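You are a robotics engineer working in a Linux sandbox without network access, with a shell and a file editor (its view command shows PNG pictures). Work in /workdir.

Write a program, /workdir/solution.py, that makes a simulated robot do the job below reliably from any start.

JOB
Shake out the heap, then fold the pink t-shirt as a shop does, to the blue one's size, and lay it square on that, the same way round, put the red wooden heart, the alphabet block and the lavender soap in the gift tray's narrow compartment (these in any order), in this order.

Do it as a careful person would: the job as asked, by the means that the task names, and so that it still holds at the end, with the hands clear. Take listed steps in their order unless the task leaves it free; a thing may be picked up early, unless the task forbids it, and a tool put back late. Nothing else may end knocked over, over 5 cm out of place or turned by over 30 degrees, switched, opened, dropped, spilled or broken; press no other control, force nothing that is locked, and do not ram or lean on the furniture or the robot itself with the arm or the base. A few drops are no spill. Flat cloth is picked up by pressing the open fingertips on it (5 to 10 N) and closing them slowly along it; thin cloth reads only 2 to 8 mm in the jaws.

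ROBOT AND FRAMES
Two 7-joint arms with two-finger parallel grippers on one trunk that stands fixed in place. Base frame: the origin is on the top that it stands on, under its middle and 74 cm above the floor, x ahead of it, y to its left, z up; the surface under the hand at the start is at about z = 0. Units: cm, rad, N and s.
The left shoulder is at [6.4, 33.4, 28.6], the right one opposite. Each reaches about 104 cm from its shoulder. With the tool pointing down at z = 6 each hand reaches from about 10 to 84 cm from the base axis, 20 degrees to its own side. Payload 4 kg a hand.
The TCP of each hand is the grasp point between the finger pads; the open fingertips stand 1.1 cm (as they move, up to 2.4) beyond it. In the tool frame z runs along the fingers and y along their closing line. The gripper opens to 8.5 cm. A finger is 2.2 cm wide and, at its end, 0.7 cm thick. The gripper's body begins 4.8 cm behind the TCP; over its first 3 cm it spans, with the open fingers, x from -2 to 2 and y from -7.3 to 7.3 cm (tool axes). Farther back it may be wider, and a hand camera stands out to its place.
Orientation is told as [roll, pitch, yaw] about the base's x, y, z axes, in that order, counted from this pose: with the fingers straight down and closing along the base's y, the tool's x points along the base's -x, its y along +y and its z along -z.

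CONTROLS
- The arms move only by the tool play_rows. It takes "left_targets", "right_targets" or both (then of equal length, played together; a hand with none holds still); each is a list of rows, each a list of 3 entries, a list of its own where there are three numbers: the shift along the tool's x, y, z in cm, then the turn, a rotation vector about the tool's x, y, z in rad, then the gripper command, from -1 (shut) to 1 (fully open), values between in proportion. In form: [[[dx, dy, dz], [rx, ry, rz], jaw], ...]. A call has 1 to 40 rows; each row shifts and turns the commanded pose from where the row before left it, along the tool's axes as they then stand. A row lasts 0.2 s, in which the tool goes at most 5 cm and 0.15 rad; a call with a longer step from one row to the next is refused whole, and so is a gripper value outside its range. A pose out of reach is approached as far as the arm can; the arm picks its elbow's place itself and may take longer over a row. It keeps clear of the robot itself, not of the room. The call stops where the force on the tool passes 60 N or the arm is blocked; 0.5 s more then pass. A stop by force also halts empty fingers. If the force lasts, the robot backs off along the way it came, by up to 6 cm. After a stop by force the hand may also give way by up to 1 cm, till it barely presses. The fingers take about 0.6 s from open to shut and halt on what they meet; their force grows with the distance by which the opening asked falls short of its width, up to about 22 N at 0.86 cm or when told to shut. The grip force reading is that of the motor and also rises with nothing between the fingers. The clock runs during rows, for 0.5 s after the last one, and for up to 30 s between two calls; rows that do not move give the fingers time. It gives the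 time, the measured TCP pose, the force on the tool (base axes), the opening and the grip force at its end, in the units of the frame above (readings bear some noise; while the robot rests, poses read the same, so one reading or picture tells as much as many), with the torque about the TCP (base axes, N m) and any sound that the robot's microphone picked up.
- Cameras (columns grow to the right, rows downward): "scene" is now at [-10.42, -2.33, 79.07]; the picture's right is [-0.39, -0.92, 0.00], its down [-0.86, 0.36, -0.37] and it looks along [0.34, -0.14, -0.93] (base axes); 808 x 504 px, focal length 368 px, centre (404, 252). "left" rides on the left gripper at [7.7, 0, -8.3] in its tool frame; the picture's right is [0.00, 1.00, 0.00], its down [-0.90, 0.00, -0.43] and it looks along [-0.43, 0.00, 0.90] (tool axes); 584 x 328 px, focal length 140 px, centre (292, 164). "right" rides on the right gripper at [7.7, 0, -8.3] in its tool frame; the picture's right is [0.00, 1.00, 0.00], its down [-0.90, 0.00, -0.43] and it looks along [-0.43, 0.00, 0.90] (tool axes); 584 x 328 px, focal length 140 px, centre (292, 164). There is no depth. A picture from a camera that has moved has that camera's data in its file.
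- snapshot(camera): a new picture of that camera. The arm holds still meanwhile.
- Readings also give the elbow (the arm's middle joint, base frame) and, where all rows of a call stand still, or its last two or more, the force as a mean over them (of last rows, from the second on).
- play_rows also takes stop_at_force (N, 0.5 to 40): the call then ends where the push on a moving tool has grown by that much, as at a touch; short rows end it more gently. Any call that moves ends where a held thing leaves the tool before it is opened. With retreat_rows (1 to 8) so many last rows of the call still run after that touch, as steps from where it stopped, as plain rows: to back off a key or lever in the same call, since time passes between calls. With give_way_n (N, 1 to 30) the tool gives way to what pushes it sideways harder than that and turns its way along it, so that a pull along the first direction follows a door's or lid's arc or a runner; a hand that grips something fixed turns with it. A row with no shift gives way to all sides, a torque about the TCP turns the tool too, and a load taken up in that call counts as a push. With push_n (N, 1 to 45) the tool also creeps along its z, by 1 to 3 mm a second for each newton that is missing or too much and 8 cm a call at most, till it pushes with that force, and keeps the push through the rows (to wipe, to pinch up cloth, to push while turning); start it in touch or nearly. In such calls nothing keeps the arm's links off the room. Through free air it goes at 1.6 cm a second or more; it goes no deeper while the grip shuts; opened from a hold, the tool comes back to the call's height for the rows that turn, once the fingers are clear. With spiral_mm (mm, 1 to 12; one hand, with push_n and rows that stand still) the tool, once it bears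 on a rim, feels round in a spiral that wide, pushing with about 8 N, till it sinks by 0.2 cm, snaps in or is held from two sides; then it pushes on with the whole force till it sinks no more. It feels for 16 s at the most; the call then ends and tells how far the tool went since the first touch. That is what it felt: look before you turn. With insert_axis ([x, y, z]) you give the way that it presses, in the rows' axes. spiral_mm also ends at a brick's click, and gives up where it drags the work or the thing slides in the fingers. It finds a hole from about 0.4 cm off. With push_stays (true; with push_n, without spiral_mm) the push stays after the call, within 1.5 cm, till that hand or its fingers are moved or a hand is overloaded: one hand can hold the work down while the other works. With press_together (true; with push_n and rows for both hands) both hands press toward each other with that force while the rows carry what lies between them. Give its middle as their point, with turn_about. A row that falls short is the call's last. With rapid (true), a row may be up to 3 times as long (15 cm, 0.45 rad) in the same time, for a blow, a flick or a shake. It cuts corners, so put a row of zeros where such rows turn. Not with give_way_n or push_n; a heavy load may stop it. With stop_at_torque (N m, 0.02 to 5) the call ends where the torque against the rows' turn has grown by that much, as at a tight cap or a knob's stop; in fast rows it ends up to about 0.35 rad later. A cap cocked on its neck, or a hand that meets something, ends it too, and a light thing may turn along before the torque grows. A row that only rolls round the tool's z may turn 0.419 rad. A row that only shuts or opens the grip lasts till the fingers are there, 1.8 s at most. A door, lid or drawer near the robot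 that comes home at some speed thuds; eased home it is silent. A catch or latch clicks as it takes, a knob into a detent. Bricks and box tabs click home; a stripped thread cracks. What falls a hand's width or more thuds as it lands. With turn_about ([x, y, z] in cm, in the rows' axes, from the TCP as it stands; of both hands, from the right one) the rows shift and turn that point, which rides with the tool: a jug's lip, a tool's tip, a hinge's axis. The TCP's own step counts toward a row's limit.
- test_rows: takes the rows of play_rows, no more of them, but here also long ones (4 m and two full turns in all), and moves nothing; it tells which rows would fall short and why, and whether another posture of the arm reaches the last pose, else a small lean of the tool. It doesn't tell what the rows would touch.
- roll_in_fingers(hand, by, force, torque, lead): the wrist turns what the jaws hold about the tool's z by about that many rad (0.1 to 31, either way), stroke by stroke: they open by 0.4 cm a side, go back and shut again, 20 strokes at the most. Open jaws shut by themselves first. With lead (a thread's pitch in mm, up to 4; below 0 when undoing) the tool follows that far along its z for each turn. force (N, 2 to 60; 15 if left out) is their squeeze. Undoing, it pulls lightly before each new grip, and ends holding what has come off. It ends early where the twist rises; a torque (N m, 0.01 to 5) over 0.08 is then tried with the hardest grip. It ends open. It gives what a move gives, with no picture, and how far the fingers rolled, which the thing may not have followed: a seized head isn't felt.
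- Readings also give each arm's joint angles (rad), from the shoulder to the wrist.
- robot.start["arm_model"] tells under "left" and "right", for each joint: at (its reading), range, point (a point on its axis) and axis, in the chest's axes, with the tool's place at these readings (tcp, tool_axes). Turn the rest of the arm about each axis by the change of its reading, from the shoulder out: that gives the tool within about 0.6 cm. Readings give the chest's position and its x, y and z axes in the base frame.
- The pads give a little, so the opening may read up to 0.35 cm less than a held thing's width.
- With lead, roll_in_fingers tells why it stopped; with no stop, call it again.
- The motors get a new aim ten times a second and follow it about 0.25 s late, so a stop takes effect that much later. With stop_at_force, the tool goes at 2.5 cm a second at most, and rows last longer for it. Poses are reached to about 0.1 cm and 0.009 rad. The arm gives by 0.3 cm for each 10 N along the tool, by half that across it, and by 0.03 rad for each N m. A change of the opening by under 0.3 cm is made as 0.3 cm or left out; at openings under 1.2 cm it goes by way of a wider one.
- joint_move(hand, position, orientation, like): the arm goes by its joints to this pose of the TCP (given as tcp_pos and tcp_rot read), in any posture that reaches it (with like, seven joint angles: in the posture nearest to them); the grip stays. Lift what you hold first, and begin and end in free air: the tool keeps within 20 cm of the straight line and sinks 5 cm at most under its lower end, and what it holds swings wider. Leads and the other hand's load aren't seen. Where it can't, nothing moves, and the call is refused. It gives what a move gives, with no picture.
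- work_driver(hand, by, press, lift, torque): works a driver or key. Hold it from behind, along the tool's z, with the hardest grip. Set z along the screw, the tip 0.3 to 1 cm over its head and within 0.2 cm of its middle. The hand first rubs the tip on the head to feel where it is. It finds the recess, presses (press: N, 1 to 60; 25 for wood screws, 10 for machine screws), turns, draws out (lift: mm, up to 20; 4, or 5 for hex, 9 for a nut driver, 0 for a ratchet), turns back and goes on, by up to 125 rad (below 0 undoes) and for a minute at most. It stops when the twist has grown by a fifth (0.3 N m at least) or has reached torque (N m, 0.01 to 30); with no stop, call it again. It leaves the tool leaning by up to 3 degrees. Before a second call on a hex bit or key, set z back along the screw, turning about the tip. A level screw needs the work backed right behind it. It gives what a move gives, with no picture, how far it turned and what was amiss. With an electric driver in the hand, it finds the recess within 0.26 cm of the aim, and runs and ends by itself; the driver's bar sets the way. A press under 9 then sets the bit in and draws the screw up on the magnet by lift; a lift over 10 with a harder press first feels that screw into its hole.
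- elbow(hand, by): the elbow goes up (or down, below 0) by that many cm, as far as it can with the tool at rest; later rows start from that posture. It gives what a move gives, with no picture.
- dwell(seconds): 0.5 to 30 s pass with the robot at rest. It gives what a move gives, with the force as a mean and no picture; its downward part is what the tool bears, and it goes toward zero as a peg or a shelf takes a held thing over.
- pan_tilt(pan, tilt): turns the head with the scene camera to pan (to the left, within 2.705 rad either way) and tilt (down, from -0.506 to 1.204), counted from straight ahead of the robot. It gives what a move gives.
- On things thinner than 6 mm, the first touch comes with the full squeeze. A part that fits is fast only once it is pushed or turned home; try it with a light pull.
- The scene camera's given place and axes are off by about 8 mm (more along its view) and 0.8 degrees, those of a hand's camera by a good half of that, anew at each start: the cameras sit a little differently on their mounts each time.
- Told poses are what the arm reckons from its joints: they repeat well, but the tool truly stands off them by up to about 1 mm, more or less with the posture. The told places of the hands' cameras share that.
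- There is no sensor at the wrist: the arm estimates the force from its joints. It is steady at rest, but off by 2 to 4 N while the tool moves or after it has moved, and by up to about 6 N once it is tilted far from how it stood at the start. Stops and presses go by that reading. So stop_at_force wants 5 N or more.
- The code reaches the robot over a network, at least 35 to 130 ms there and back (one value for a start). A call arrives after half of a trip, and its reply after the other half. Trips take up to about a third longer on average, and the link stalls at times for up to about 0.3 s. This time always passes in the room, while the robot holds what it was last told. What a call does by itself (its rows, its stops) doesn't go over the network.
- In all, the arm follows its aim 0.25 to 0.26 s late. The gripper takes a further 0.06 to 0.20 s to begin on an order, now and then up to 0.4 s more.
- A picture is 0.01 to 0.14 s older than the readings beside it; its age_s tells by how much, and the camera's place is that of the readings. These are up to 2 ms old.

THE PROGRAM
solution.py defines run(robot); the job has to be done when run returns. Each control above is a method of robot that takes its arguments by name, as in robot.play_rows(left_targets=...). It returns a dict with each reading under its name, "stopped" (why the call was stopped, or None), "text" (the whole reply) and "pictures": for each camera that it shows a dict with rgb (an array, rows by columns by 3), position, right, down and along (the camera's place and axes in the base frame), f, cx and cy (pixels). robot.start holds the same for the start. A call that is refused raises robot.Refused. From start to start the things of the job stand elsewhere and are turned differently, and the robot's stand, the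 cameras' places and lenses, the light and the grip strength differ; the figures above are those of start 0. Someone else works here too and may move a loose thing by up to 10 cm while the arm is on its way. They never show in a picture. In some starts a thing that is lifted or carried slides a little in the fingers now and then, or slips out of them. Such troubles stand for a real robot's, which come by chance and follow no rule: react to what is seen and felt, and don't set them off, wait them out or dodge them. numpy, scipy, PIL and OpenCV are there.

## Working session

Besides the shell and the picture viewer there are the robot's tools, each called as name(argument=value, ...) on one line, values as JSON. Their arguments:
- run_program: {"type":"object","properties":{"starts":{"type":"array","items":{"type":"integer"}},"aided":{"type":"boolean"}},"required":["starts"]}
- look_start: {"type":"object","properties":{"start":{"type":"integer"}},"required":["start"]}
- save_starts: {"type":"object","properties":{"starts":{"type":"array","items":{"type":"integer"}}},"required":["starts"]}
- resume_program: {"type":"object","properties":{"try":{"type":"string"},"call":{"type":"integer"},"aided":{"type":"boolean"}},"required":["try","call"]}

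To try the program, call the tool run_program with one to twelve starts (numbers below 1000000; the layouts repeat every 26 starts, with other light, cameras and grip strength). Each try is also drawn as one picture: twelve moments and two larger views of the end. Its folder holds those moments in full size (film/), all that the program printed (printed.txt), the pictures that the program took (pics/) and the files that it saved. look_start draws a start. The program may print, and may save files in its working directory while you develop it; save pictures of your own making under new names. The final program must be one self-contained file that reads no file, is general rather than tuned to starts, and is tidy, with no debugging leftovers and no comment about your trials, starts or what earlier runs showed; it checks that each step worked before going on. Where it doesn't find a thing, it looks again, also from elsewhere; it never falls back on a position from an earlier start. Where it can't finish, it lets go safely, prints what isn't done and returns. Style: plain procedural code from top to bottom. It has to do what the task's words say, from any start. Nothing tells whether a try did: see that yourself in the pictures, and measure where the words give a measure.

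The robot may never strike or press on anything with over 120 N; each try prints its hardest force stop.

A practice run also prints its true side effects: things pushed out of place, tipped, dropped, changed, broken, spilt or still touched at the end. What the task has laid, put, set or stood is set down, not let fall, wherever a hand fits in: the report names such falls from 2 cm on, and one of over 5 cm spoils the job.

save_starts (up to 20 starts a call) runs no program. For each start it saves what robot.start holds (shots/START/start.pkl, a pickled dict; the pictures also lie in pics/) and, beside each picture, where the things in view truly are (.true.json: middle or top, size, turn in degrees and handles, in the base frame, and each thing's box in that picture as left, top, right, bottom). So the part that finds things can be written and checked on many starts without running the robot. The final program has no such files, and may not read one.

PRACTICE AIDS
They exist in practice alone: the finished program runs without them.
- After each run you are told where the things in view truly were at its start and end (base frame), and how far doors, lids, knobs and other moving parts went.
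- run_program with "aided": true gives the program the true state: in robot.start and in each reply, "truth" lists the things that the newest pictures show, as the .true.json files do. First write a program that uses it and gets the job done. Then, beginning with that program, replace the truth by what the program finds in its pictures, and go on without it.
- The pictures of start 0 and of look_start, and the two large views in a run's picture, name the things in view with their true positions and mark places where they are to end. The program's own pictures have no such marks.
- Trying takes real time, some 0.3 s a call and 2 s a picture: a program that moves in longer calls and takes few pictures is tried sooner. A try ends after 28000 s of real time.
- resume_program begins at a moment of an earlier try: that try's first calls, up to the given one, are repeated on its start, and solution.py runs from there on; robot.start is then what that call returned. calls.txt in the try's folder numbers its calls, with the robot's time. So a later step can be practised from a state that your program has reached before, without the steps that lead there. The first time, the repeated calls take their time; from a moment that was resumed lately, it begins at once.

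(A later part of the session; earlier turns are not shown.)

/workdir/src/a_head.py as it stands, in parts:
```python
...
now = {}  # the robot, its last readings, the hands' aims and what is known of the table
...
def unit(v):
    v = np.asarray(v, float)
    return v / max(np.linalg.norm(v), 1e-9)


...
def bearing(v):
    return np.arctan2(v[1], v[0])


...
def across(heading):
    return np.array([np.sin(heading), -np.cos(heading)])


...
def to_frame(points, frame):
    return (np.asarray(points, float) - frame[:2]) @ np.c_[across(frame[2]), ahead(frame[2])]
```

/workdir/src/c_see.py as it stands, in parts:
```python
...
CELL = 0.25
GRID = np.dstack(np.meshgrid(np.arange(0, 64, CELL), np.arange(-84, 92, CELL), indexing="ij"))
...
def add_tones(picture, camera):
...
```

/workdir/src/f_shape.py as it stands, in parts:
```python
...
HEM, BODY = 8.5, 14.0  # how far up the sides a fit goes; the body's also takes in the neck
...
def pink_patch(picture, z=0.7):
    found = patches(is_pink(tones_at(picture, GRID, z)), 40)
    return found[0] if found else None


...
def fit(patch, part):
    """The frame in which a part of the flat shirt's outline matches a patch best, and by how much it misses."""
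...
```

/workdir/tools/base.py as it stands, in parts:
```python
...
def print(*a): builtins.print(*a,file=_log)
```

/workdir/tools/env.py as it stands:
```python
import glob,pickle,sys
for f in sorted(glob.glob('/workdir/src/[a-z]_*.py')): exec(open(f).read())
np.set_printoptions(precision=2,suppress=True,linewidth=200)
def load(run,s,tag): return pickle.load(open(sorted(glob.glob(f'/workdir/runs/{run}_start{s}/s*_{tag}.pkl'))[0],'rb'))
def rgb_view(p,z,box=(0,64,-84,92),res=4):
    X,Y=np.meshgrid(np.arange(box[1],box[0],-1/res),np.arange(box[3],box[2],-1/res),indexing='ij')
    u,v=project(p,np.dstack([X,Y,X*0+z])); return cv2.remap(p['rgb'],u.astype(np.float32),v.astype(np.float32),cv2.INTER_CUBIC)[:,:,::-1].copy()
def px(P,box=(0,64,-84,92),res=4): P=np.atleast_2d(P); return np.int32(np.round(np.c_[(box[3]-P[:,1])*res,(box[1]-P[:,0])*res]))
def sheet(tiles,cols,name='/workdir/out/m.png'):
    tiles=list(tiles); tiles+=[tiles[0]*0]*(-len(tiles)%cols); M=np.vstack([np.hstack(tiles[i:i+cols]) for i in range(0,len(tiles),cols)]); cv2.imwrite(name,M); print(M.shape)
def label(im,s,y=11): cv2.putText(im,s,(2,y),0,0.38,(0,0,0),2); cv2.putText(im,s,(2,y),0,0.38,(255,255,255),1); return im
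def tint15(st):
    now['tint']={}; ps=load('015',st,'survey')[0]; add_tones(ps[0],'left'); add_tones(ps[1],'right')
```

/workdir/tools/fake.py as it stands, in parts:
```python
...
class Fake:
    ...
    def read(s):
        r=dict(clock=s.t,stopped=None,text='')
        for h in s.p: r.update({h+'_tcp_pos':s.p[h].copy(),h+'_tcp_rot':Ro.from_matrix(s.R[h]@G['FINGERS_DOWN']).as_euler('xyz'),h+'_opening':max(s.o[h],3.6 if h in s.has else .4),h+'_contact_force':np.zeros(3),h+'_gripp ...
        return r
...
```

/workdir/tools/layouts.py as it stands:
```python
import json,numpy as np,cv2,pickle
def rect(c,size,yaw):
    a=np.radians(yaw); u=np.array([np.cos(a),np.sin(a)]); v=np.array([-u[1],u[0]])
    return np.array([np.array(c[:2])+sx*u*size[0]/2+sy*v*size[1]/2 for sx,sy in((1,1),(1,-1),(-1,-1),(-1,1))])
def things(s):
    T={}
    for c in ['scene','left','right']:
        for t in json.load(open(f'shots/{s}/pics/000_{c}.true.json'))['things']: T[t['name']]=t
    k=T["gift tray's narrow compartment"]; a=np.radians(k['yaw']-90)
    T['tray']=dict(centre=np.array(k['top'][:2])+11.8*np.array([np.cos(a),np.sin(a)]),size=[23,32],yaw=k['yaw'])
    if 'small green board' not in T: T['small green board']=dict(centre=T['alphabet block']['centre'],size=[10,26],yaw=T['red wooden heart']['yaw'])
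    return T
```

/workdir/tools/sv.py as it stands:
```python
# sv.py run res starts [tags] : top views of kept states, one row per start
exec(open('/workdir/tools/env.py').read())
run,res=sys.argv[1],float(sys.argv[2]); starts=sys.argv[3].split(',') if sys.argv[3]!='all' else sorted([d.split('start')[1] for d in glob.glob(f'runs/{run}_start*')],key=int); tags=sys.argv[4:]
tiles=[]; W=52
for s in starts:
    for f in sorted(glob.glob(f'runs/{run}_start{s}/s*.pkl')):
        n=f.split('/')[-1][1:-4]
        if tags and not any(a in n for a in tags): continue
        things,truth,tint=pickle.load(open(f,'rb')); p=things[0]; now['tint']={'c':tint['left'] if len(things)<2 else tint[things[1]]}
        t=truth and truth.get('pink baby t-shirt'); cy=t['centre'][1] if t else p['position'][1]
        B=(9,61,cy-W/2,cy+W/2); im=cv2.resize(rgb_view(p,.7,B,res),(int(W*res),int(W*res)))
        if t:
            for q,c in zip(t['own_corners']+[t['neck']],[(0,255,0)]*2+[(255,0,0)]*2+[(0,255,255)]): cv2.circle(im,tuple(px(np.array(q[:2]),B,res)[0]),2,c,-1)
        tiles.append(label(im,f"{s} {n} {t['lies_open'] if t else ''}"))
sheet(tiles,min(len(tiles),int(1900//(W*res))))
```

View /workdir/out/m.png

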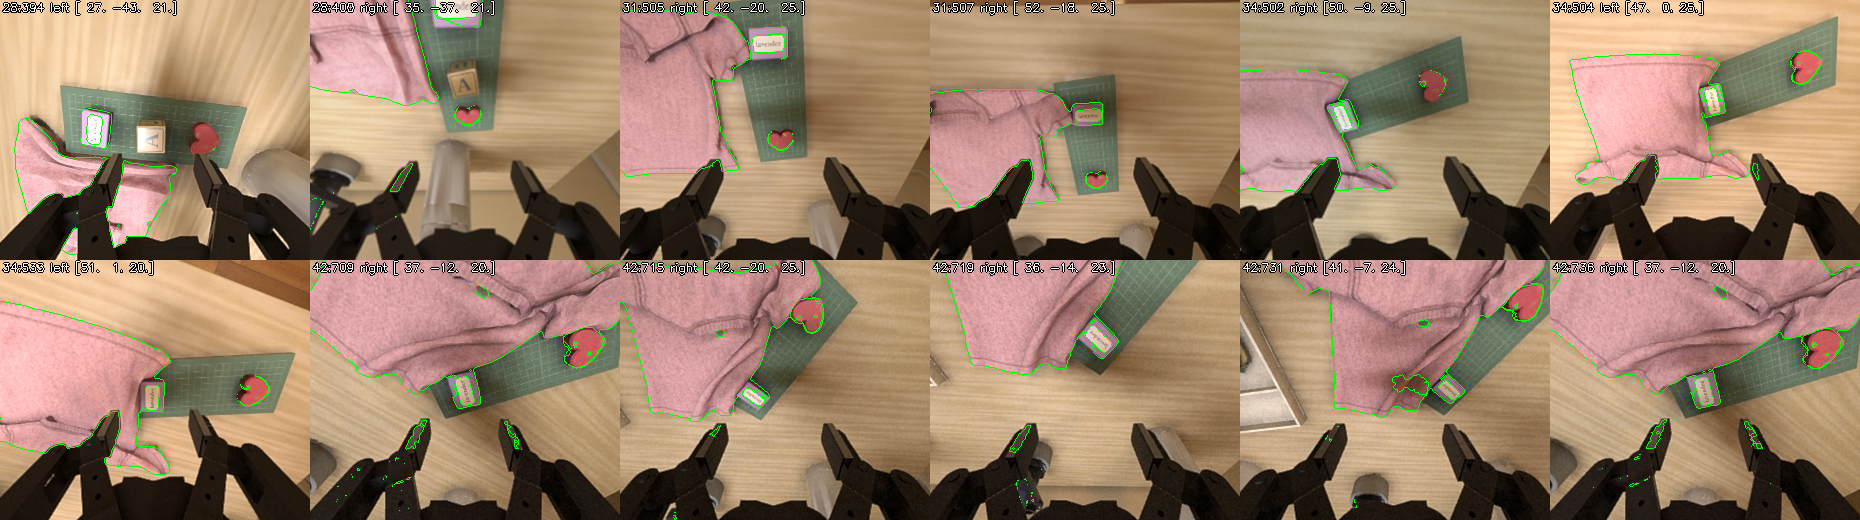

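```bash
cd /workdir; python3 tools/lg.py 024 | cut -c1-250
```

```text
== 26 roper14 
 32@80 a277 b2.27 h1.49 f1 roper16 ropel36 sp38 C0.42 
 83@183 a877 b0.46 h0.40 f1 r6.63 sl-20,19 HEM>side s0.16 sp24 
 100@215 a869 b0.67 h0.38 f1 r3.97 sl-17,16 SHO>home s0.36 !!103 the cloth's edge is not where it was 
 109@226 a870 b0.68 h0.38 f1 r3.99 sl-17,16 HEM>home s0.29 sp23 
 125@258 a903 b0.51 h0.32 f1 r3.0 sl-18,18 !!138 the cloth's edge is not where it was 
 144@288 a671 b1.31 h0.93 f1 roper36 sp40 C1.18 !!179 the cloth's edge is not where it was 
 188@367 a499 b2.02 h1.15 f1 roper21 ropel19 roper40 sp42 C0.25 
 259@510 a910 b0.34 h0.26 f1 r4.32 sl-21,20 SHO>side s0.26 sp25 
 276@541 a909 b0.54 h0.29 f-1 HEM>home s0.19 !!279 the cloth's edge is not where it was 
 285@552 a910 b0.53 h0.29 f-1 SHO>home s0.44 sp26 
 303@585 a868 b0.81 h0.78 f1 r4.52 sl-22,16 !!314 (right hand): the arm was blocked (hand on the other arm)
== 27 ropel14 
 42@100 a181 b2.39 h1.90 f1 ropel14 roper31 sp30 ropel33 sp35 C0.74 sp29 
 129@281 a727 b1.14 h0.89 f1 ropel37 sp42 C1.10 sp29 
 181@380 a780 b0.70 h0.65 f1 r3.73 sl-14,13 SHO>home s0.44 sp25 
 198@415 a861 b0.61 h0.50 f1 r3.07 sl-16,19 FOLDED [16.7 34. ] 0.88 o 0.51 top 4.8 !!218 a fold came out askew 
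 224@459 a509 b1.74 h1.16 f1 roper34 sp35 C0.98 sp38 
 277@557 a455 b1.91 h1.02 f1 ropel35 sp39 C0.77 sp33 !!324 time ran out before the shirt lay flat
== 28 roper18 
 32@74 a213 b2.31 h1.61 f1 roper15 ropel17 !!66 the cloth's edge is not where it was 
 72@154 a188 b2.30 h1.68 f1 roper14 ropel24 sp32 roper39 sp39 C1.00 sp23 
 162@318 a550 b1.73 h0.55 f1 HEM>side s0.35 sp24 
 179@352 a580 b1.71 h0.47 f1 HEM>side s0.42 sp34 
 212@404 a574 b1.69 h0.47 f1 HEM>side s0.39 sp25 
 230@445 a637 b1.37 h0.48 f1 HEM>side s0.41 sp25 
 247@479 a646 b1.26 h0.29 f1 HEM>side s0.38 sp26 
 270@520 a648 b1.30 h0.38 f1 HEM>side s0.38 sp25 
 287@555 a619 b1.46 h0.34 f1 HEM>side s0.41 sp25 
 304@588 a622 b1.47 h0.35 f1 HEM>side s0.35 sp23 !!318 time ran out before the shirt lay flat
== 31 ropel14 
 32@67 a229 b2.36 h1.78 f1 ropel14 roper36 sp42 C1.02 !!81 a hand fell short by 11 cm 
 90@176 a547 b1.71 h0.98 f1 roper28 sp33 !!123 (left hand): the held thing left the tool 
 129@242 a232 b2.32 h1.71 f1 ropel17 roper40 sp43 C0.24 
 179@331 a912 b0.37 h0.25 f-1 HEM>home s0.1 sp25 
 196@362 a851 b0.65 h0.26 f1 r4.08 sl-18,16 SHO>home s0.43 sp26 
 214@398 a861 b0.56 h0.24 f1 r3.68 sl-20,18 !!226 the cloth's edge is not where it was 
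 232@428 a687 b1.20 h1.15 f1 roper37 sp42 C0.84 sp38 
 286@526 a649 b1.68 h0.31 f1 HEM>side s0.16 sp24 
 303@557 a885 b0.41 h0.29 f-1 SHO>home s0.46 sp25 !!318 time ran out before the shirt lay flat
== 34 roper16 
 42@94 a217 b2.33 h1.68 f1 ropel31 roper35 sp41 C0.90 sp29 
 113@233 a423 b1.82 h0.53 f1 HEM>side s0.17 sp36 
 142@278 a565 b1.66 h0.57 f1 ropel24 roper39 sp37 C0.84 sp35 
 207@398 a602 b1.48 h1.05 f1 roper40 sp35 C1.03 sp13 
 257@493 a461 b1.91 h1.14 f1 roper40 sp35 C0.82 sp34 
 307@588 a634 b1.47 h0.95 f1 roper40 sp42 C1.07 sp36 !!356 time ran out before the shirt lay flat
== 36 roper17 
 42@101 a215 b2.35 h1.79 f1 roper14 ropel32 sp38 C0.93 !!94 the cloth's edge is not where it was 
 103@212 a326 b2.04 h0.95 f1 roper40 sp30 ropel37 sp35 C0.32 
 159@324 a765 b1.50 h0.26 f1 HEM>side s0.16 sp26 
 177@359 a850 b0.78 h0.45 f-1 SHO>home s0.35 sp26 
 195@395 a834 b1.18 h1.13 f1 !!207 a pinch took no cloth 
 213@422 a837 b1.16 h1.10 f1 ropel14 roper40 sp43 C0.26 
 266@532 a882 b0.53 h0.24 f1 r4.2 sl-21,19 HEM>side s0.18 sp36 
 295@576 a908 b0.65 h0.29 f1 r2.81 sl-15,17 SHO>home s0.35 sp25 
 312@611 a937 b0.57 h0.25 f1 r3.01 sl-18,20 FOLDED [15.1 34.6] 0.94 o 0.50 top 3.9 FOLDED [16.  18.8] 0.92 o 0.28 top 3.7 !!346 the cloth's edge is not where it was
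== 39 roper15 
 44@89 a213 b2.33 h1.72 f1 roper14 ropel29 !!76 the cloth's edge is not where it was 
 83@172 a309 b1.97 h0.82 f1 roper19 ropel21 !!123 (right hand): the held thing left the tool ropel24 
 134@278 a319 b1.88 h0.77 f1 roper29 ropel30 !!162 the cloth's edge is not where it was 
 169@357 a397 b1.86 h0.53 f1 roper25 ropel40 sp42 C0.23 
 223@457 a707 b1.52 h0.29 f1 HEM>side s0.2 sp25 
 240@489 a821 b0.57 h0.50 f-1 SHO>home s0.37 sp27 
 258@522 a837 b0.78 h0.41 f1 r5.13 sl-20,17 HEM>home s0.3 !!270 a pinch took no cloth 
 276@548 a839 b0.76 h0.27 f1 r5.01 sl-20,17 SHO>home s0.36 sp25 
 293@582 a860 b0.57 h0.37 f1 r4.7 sl-20,19 HEM>home s0.3 !!305 a pinch took no cloth 
 311@608 a861 b0.55 h0.33 f1 r4.53 sl-21,18 SHO>home s0.36 sp25 !!326 time ran out before the shirt lay flat
== 40 roper18 
 34@81 a240 b2.27 h1.56 f1 ropel14 roper31 sp34 C1.25 sp32 
 104@207 a352 b1.93 h0.78 f1 ropel40 sp38 C1.14 sp28 
 160@304 a499 b1.86 h1.28 f1 roper37 sp36 C1.11 sp24 
 212@404 a660 b1.40 h0.56 f1 HEM>side s0.25 !!214 the cloth's edge is not where it was 
 220@416 a660 b1.40 h0.54 f1 HEM>side s0.25 !!222 the cloth's edge is not where it was 
 228@428 a660 b1.40 h0.55 f1 ropel17 roper36 sp41 C0.99 sp39 
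 298@559 a662 b1.56 h0.27 f1 HEM>side s0.16 sp31 
 322@597 a843 b0.35 h0.23 f-1 SHO>home s0.38 sp28 !!339 time ran out before the shirt lay flat
== 41 roper15 
 32@76 a237 b2.35 h1.66 f1 ropel14 roper34 sp36 C0.99 sp31 
 99@213 a595 b1.49 h0.74 f1 roper40 sp37 C0.38 
 136@281 a842 b0.65 h0.47 f1 r7.66 sl-18,20 HEM>side s0.21 sp25 
 154@317 a907 b0.39 h0.21 f-1 SHO>home s0.37 sp25 
 171@351 a855 b1.01 h1.08 f1 roper40 sp37 C0.98 sp28 
 228@450 a762 b0.51 h0.33 f1 r8.6 sl-11,16 HEM>home s0.3 sp26 
 246@486 a865 b0.37 h0.21 f-1 SHO>side s0.18 sp26 
 264@519 a896 b0.41 h0.40 f1 r3.51 sl-19,20 HEM>home s0.21 sp24 
 281@555 a853 b0.30 h0.23 f1 r3.05 sl-16,15 !!303 a pinch took no cloth
== 42 roper20 
 44@93 a187 b2.29 h1.60 f1 roper14 ropel14 roper28 sp34 C0.88 sp30 
 126@260 a748 b0.76 h0.29 f1 r7.16 sl-12,15 HEM>home s0.16 sp24 
 142@292 a830 b0.46 h0.29 f1 r3.25 sl-17,17 !!155 the cloth's edge is not where it was 
 161@323 a627 b1.47 h1.06 f1 roper32 ropel36 sp42 C0.97 !!224 a pinch took no cloth 
 233@442 a492 b1.95 h1.02 f1 roper25 ropel16 roper30 sp42 C0.95 sp36 !!322 time ran out before the shirt lay flat
== 43 ropel14 
 42@85 a169 b2.38 h1.83 f1 ropel14 roper39 sp42 C0.25 
 92@193 a830 b0.80 h0.23 f-1 HEM>side s0.18 !!94 the cloth's edge is not where it was 
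 100@206 a833 b0.78 h0.21 f-1 SHO>side s0.17 sp26 
 118@238 a894 b0.42 h0.27 f-1 HEM>home s0.08 sp25 
 135@272 a892 b0.40 h0.22 f1 r3.13 sl-16,19 FOLDED [14.8 34. ] 0.95 o 0.51 top 4.0 FOLDED [14.8 17. ] 0.94 o 0.26 top 4.5 STACKED beyond [ 0.2  1.5 -0.4 -1.7] fill 0.88 
== 48 roper27 
 34@80 a252 b2.25 h1.43 f1 roper28 ropel37 !!62 the cloth's edge is not where it was 
 69@154 a359 b2.04 h1.15 f1 ropel40 sp43 C0.31 
 105@216 a860 b0.42 h0.34 f-1 HEM>home s0.16 sp24 
 122@248 a802 b0.69 h0.44 f1 r5.94 sl-15,17 SHO>home s0.33 sp29 
 142@282 a858 b0.82 h0.26 f1 r2.96 sl-20,20 HEM>home s0.27 !!154 a pinch took no cloth 
 160@308 a858 b0.82 h0.30 f1 r3.37 sl-20,19 SHO>home s0.33 sp25 
 177@337 a867 b0.76 h0.26 f1 r3.37 sl-20,20 HEM>home s0.26 !!194 (right hand): the force on the tool passed its limit at 60 N  ropel32 
 205@384 a358 b2.05 h1.13 f1 ropel35 sp38 C0.57 sp37 
 255@472 a590 b1.59 h1.12 f1 ropel35 sp41 C1.01 sp38 
 313@569 a542 b1.81 h1.17 f1 roper40 sp35 C1.27 sp37 !!364 time ran out before the shirt lay flat
```

```bash
cd /workdir; python3 tools/sv.py 024 3.0 all down
```

```text
(1716, 1872, 3)
```

View /workdir/out/m.png

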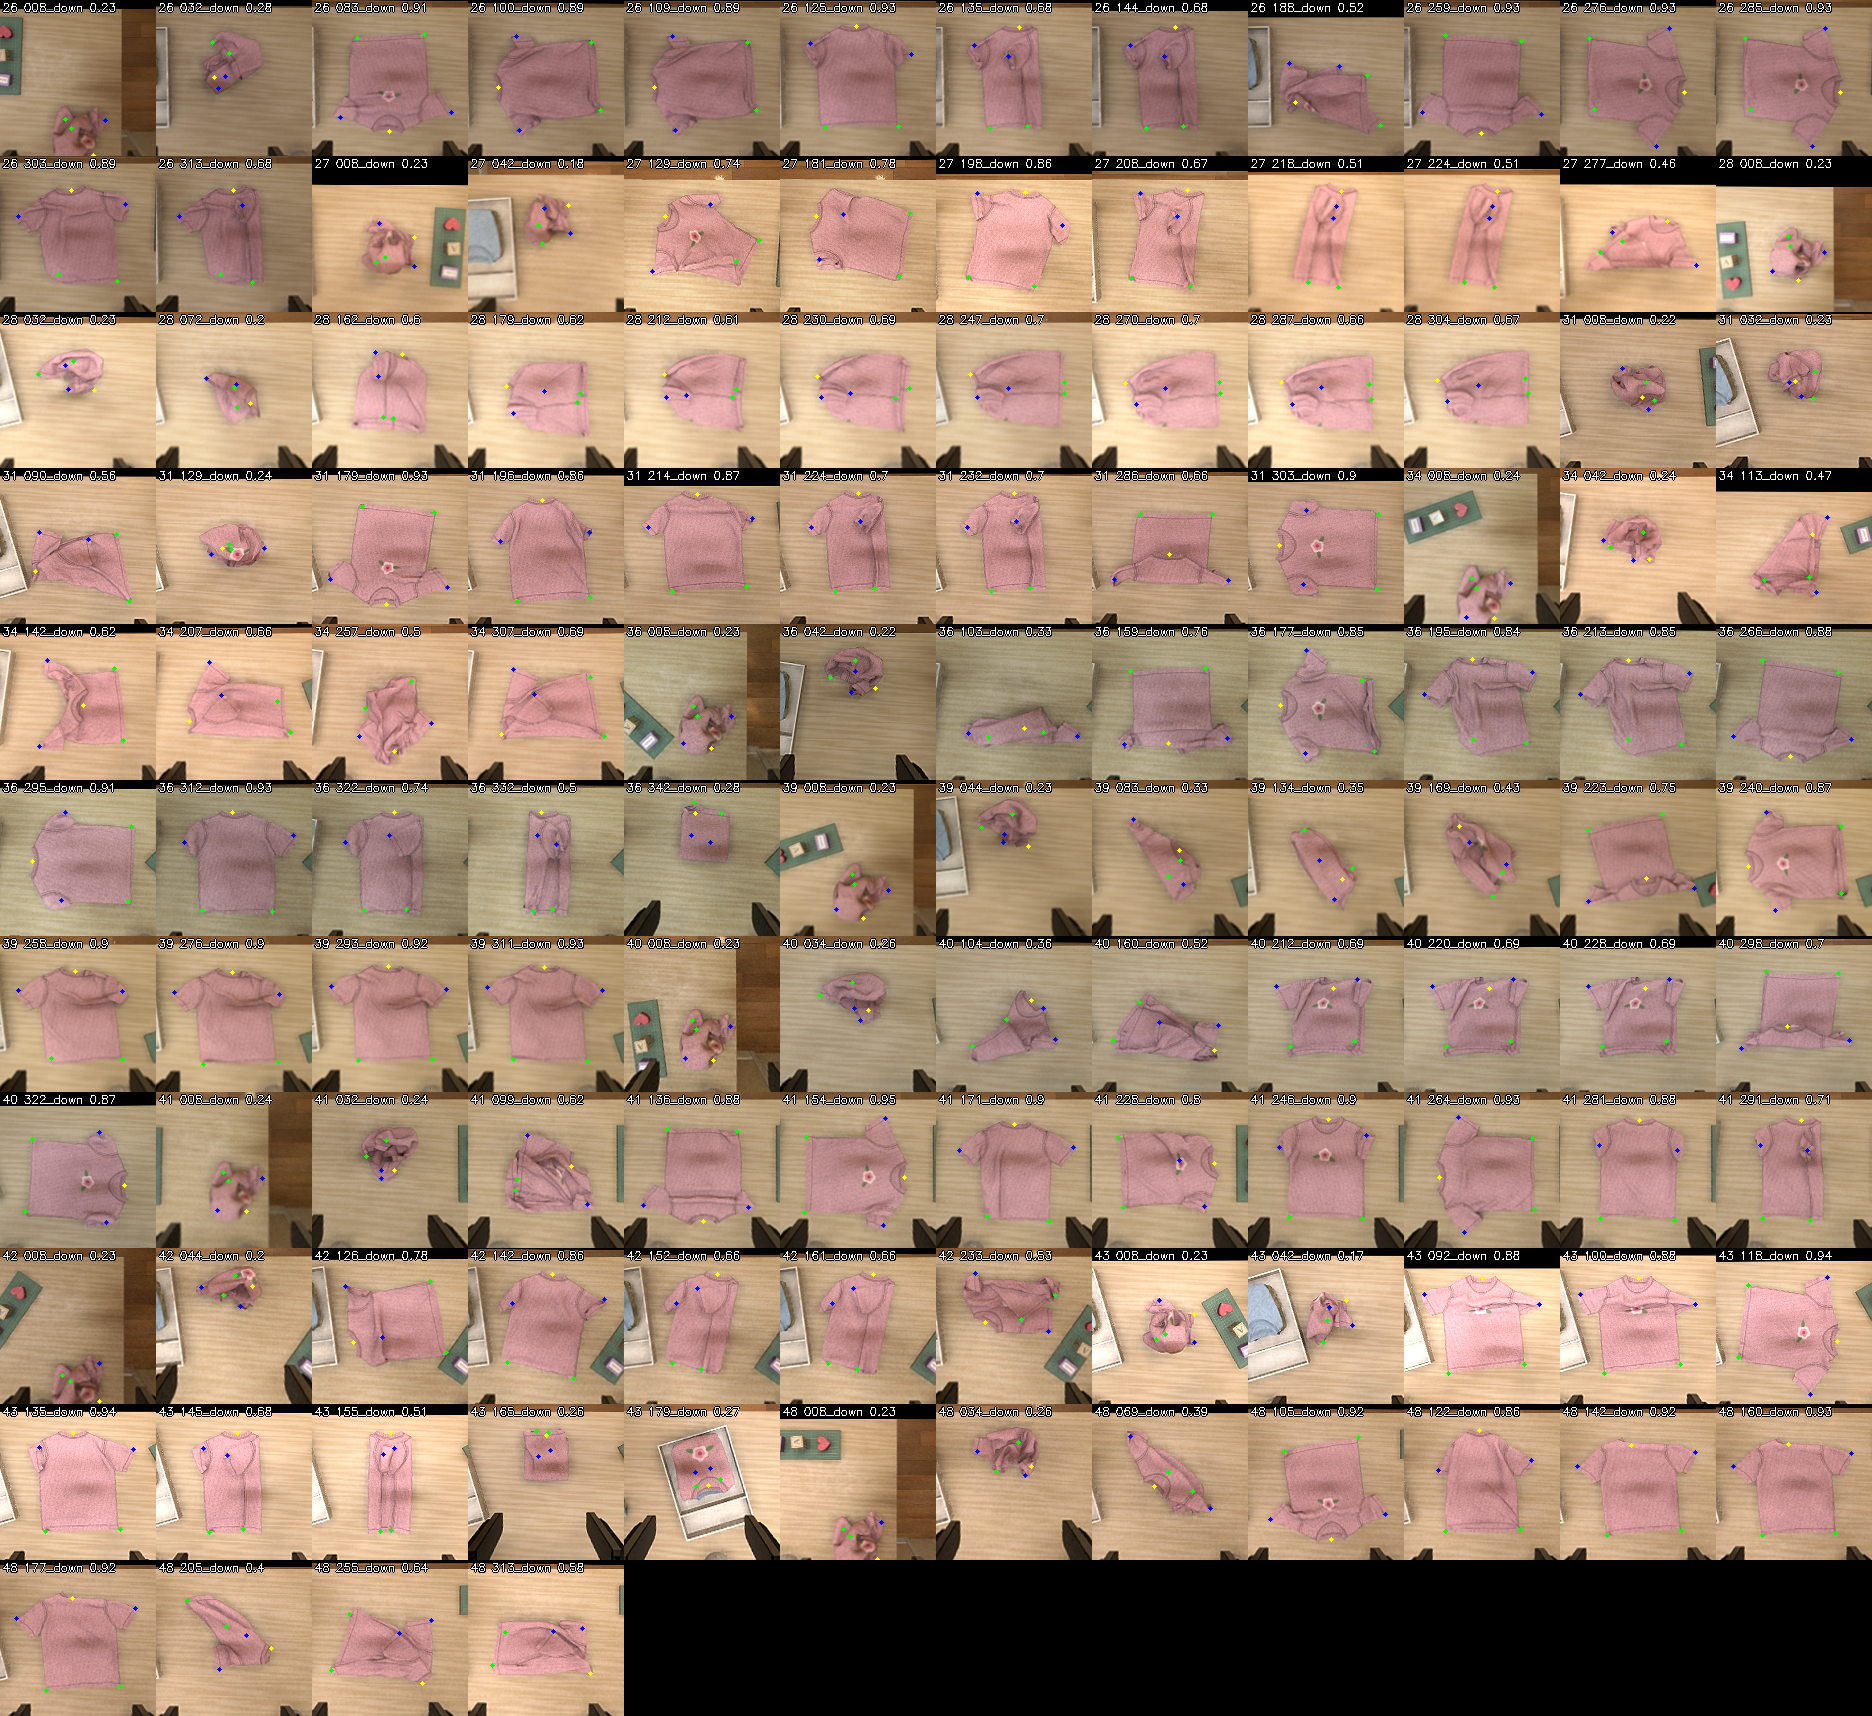

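```bash
cd /workdir; cat > tools/hemq.py <<'E'
exec(open('/workdir/tools/env.py').read())
rows=[]
for f in sorted(glob.glob('runs/0[12][0-9]_start*/s*_down.pkl')):
    if f[5:8]<'016': continue
    try:
        things,truth,tint=pickle.load(open(f,'rb')); p=things[0]; now['tint']={'c':tint[things[1]]}
        t=truth['pink baby t-shirt']; add_tones(p,'c'); patch=pink_patch(p)
    except Exception as e: continue
    if patch is None: continue
    a=patch.sum()/16
    if a<400 or a>800: continue
    fr,h=fit(patch,HEM)
    C=np.array(t['own_corners'])[:,:2]; L=to_frame(C,fr); P=to_frame(GRID[patch],fr)
    tips=np.array([P[(P@[s,-1]).argmax()] for s in (-1,1)])
    e=min(np.linalg.norm(tips-L[:2][::o],axis=1).max() for o in (1,-1))
    rows.append((h,a,e,f[5:-9],np.linalg.norm(tips[0]-tips[1])))
rows.sort()
for lo,hi in ((0,.4),(.4,.56),(.56,.7),(.7,.9),(.9,1.05),(1.05,1.2),(1.2,2)):
    r=[x for x in rows if lo<=x[0]<hi]; print(lo,hi,len(r),'true hem',sum(x[2]<4.5 for x in r),' '.join('%d/%.0f'%(x[1],x[2]) for x in r)[:420])
E
python3 tools/hemq.py; cat tools/fake.py | head -60
```

```text
0 0.4 17 true hem 13 757/1 627/1 776/1 765/1 639/1 662/1 646/11 748/1 707/1 743/1 649/1 708/3 762/1 669/0 619/11 622/11 648/10
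0.4 0.56 15 true hem 6 644/1 760/4 574/11 580/11 637/11 486/1 595/1 772/1 423/20 574/1 660/5 732/11 550/11 660/5 660/5
0.56 0.7 2 true hem 2 565/1 780/1
0.7 0.9 12 true hem 0 708/18 684/32 595/16 702/32 653/33 699/33 699/32 700/32 704/32 702/32 727/32 742/31
0.9 1.05 10 true hem 1 673/34 516/18 667/31 671/34 634/34 667/31 547/1 492/16 455/19 402/28
1.05 1.2 24 true hem 1 602/34 627/26 628/26 686/32 415/17 590/2 461/20 509/32 687/31 499/27 648/29 509/32 542/32 489/32 454/32 485/32 494/31 490/32 675/33 654/31 489/31 492/31 497/34 489/32
1.2 2 3 true hem 0 494/31 439/20 499/32
# dry run of solution.py on a kinematic stand-in, to catch coding errors before a real try: fake.py layout
import sys,pickle,glob,os,numpy as np,cv2
from scipy.spatial.transform import Rotation as Ro
os.chdir('/workdir'); exec(open('tools/layouts.py').read()); S=int(sys.argv[1]); T=things(S)
os.makedirs('/tmp/fk',exist_ok=True); os.chdir('/tmp/fk'); G={}; exec(open('/workdir/solution.py').read(),G)
G['keep']=lambda tag,*a: open("s%03d_%s.pkl"%(G['now']['n'],tag),'w').close()
ff=G['from_frame']; C=G['CORNERS']; SH=G['SHIRT']
tray=np.r_[T['tray']['centre'][:2],np.radians(T['tray']['yaw']-90)]; pile=np.r_[ff([0,4.3],tray),tray[2]]
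b=T['small green board']; W=dict(board=np.r_[b['centre'][:2],np.radians(b['yaw']-90)])
W['pink']=np.array(T['pink baby t-shirt']['centre'][:2])+C*8; W['pz']=3
for n,k in (('heart',7.7),('block',0),('soap',-7.7)): W[n]=np.r_[ff([0,k],W['board']),W['board'][2],.8]
def after(name,f):
    g=G[name]
    def h(*a,**k):
        r=g(*a,**k); f(r,*a); return r
    G[name]=h
def setp(P,z=.7): W['pink']=P; W['pz']=z
after('lay_as_rope',lambda r,*a:setp(ff([(-6,-4),(6,-4),(6,20),(2,30),(-2,30),(-6,20)],r)))
def laid(r,frame,length):
    if length<26: setp(ff([(-12.8,-21),(12.8,-21),(12.8,-3),(19,-2),(19,2),(-19,2),(-19,-2),(-12.8,-3)],frame))
    elif length<28: setp(ff(SH-[0,27],frame))
    else: setp(ff([0,2]-SH,frame))
after('lay_down',laid)
after('fold_side',lambda r,p,f,s:(W.update(f=f),setp(ff(np.c_[np.clip(SH[:,0],-30 if s>0 else -7.8,7.8),SH[:,1]],f))))
after('fold_over',lambda r,*a:len(a)>4 and setp(ff(C*[7.8,8.6]+[0,24],W['f']),1.5))
after('stack',lambda r,*a:setp(ff(C*[7.8,8.6],pile),6))
class Fake:
    class Refused(Exception): pass
    def __init__(s):
        s.p={'left':np.array([45.,20,37]),'right':np.array([40.,-40,34])}; s.R={h:G['FINGERS_DOWN'].copy() for h in s.p}; s.o={h:8.5 for h in s.p}; s.t=0; s.has={}; s.start=s.read()
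    def read(s):
        r=dict(clock=s.t,stopped=None,text='')
        for h in s.p: r.update({h+'_tcp_pos':s.p[h].copy(),h+'_tcp_rot':Ro.from_matrix(s.R[h]@G['FINGERS_DOWN']).as_euler('xyz'),h+'_opening':max(s.o[h],3.6 if h in s.has else .4),h+'_contact_force':np.zeros(3),h+'_gripper_force':10})
        return r
    def joint_move(s,hand,position,orientation,like): s.p[hand]=np.array(position); s.R[hand]=Ro.from_euler('xyz',orientation).as_matrix()@G['FINGERS_DOWN']; return s.read()
    def play_rows(s,**k):
        for h in s.p:
            rows=k.get(h+'_targets',[]); assert len(rows)<=40
            for d,r,j in rows:
                assert np.linalg.norm(d)<=(15 if k.get('rapid') else 5) and np.linalg.norm(r)<=.15+.3*bool(k.get('rapid')),(d,r)
                v=s.R[h]@d; s.p[h]=s.p[h]+v; s.R[h]=s.R[h]@Ro.from_rotvec(r).as_matrix(); s.o[h]=(j+1)*4.25; tip=s.p[h]+2.4*s.R[h][:,2]
                if tip[2]<1.2 and abs(s.o[h]-3)<.1 and (abs(G['to_frame'](tip[:2],W['board']))<[6.1,14.1]).all() and v[:2]@(W['board'][:2]-tip[:2])>0:
                    for n in ('board','heart','block','soap'): W[n][:2]+=v[:2]
                if s.o[h]>3.7: s.has.pop(h,0)
                for n in ('heart','block','soap'):
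                    if s.o[h]==0 and tip[2]<2 and np.linalg.norm(tip[:2]-W[n][:2])<1.5: s.has[h]=n
                if h in s.has: W[s.has[h]][[0,1,3]]=tip
        s.t+=.5+.2*max(len(k.get(h+'_targets',[])) for h in s.p); return s.read()
    def dwell(s,**k): return s.read()
    def snapshot(s,camera):
        r=s.read(); R=s.R[camera]; p=dict(position=s.p[camera]+R@[7.7,0,-8.3],right=R@[0,1,0],down=R@[-.9,0,-.43],along=R@[-.43,0,.9],f=140,cx=292,cy=164)
        im=np.full((328*3,584*3,3),(90,50,20),np.uint8)
        def poly(P,z,m,t,l=0):
            P=np.vstack([np.linspace(a,b,12) for a,b in zip(P,np.roll(P,-1,0))]); u,v=G['project'](p,np.c_[P,np.full(len(P),z)]); t+=.3
            cv2.fillPoly(im,[np.int32(np.c_[u*3+1,v*3+1].clip(-9000,9000))],(np.exp([(m+t)/2,0,(m-t)/2])*150*np.exp(l)-4).clip(0,255).tolist())
        poly(np.array([(5,-72),(54.5,-72),(54.5,85),(5,85)]),0,0,0)
        poly(ff(C*[11.5,16],tray),2.6,0,0,.25); poly(ff(C*[11,3.7]+[0,-11.8],tray),2.6,0,0); poly(ff(C*[11,11.5]+[0,4],tray),2.6,0,0)
        poly(ff(C*[8.15,8.9],pile),4.2,.05,-.5); poly(ff(C*[5,13],W['board']),.8,-.3,-.3,-.5)
        poly(ff(C*[2.3,2],W['heart']),W['heart'][3]+1.2,.9,.6,-.3); poly(ff(C*[2.5,1.8],W['soap']),W['soap'][3]+1.5,.3,-.4)
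        poly(ff(C*1.8,W['block']),W['block'][3]+3.4,0,.1,.3); poly(ff(C*.5,W['block']),W['block'][3]+3.4,0,-.3,-.7)
```

```bash
cd /workdir; cat > tools/big.py <<'E'
exec(open('/workdir/tools/env.py').read())
tiles=[]; res=7; W=44
for a in sys.argv[2:]:
    s,n=a.split(':'); f=glob.glob(f'runs/{sys.argv[1]}_start{s}/s{int(n):03d}_*.pkl')[0]
    things,truth,tint=pickle.load(open(f,'rb')); p=things[0]; t=truth['pink baby t-shirt']; c=t['centre']
    B=(c[0]-W/2,c[0]+W/2,c[1]-W/2,c[1]+W/2); im=cv2.resize(rgb_view(p,.7,B,res),(W*res,W*res))
    for q,k in zip(t['own_corners']+[t['neck']],[(0,255,0)]*2+[(255,0,0)]*2+[(0,255,255)]): cv2.circle(im,tuple(px(np.array(q[:2]),B,res)[0]),2,k,-1)
    tiles.append(label(im,a))
sheet(tiles,6)
E
python3 tools/big.py 024 34:207 34:257 34:307 48:255 48:313 40:160 41:99 27:129 27:277 31:90 26:188 42:233
```

```text
(616, 1848, 3)
```

View /workdir/out/m.png

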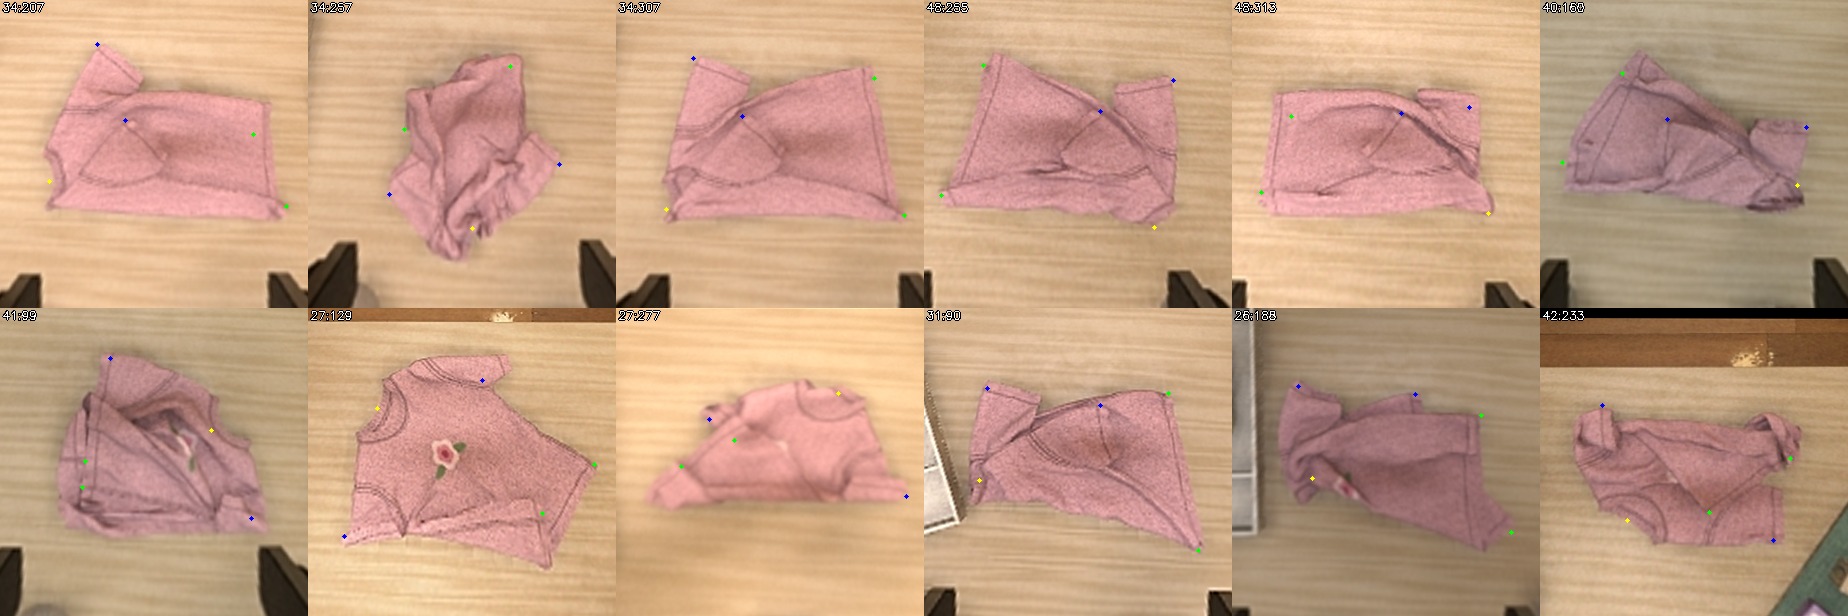

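```bash
cd /workdir; cat > tools/notch.py <<'E'
exec(open('/workdir/tools/env.py').read())
def armpit(patch):
    outline = max(cv2.findContours(patch.astype(np.uint8), cv2.RETR_EXTERNAL, cv2.CHAIN_APPROX_NONE)[0], key=len)
    dents = cv2.convexityDefects(outline, np.sort(cv2.convexHull(outline, returnPoints=False), axis=0))[:, 0]
    dent = dents[dents[:, 3].argmax()]
    *ends, pit = GRID[outline[dent[:3], 0, 1], outline[dent[:3], 0, 0]]
    cuff, corner = sorted(ends, key=lambda end: np.linalg.norm(end - pit))
    return dent[3]/256*CELL, pit, cuff, corner
tiles=[];rows=[]
for f in sorted(glob.glob('runs/0[12][0-9]_start*/s*_down.pkl')+glob.glob('runs/0[12][0-9]_start*/s*_rope.pkl')):
    if f[5:8]<'016' or '018'<=f[5:8]<='023': continue
    try:
        things,truth,tint=pickle.load(open(f,'rb')); p=things[0]; now['tint']={'c':tint[things[1]]}
        t=truth['pink baby t-shirt']; add_tones(p,'c'); patch=pink_patch(p)
    except Exception as e: continue
    if patch is None: continue
    a=patch.sum()/16
    if a<420 or a>800: continue
    fr,h=fit(patch,HEM)
    if h<.56: continue
    d,pit,cuff,corner=armpit(patch); P=GRID[patch]; s=unit(corner-pit); n=across(bearing(s)); n=n*np.sign((P.mean(0)-pit)@n)
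    corner=P[(P@(s-n)+100*(np.linalg.norm(P-corner,axis=1)<6)).argmax()]; other=P[(P@(s+n)).argmax()]
    C=np.array(t['own_corners'])[:,:2]
    e=min(np.linalg.norm([corner,other]-C[:2][::o],axis=1).max() for o in (1,-1))
    res=4;W=46;c=P.mean(0);B=(c[0]-W/2,c[0]+W/2,c[1]-W/2,c[1]+W/2); im=cv2.resize(rgb_view(p,.7,B,res),(W*res,W*res))
    for q,k in zip(list(C),[(0,255,0)]*2+[(255,0,0)]*2): cv2.circle(im,tuple(px(np.array(q[:2]),B,res)[0]),2,k,-1)
    cv2.polylines(im,[px(np.array([cuff,pit,corner,other]),B,res)],False,(0,0,255),1)
    label(im,"d%.1f c%.0f s%.0f h%.0f e%.0f"%(d,np.linalg.norm(cuff-pit),np.linalg.norm(corner-pit),np.linalg.norm(corner-other),e)); label(im,f[6:8]+f[14:-4],W*res-4)
    tiles.append((d,im))
tiles.sort(key=lambda t:-t[0]); print(len(tiles)); sheet([t[1] for t in tiles[:70]],10)
E
python3 tools/notch.py
```

```text
88
(1288, 1840, 3)
```

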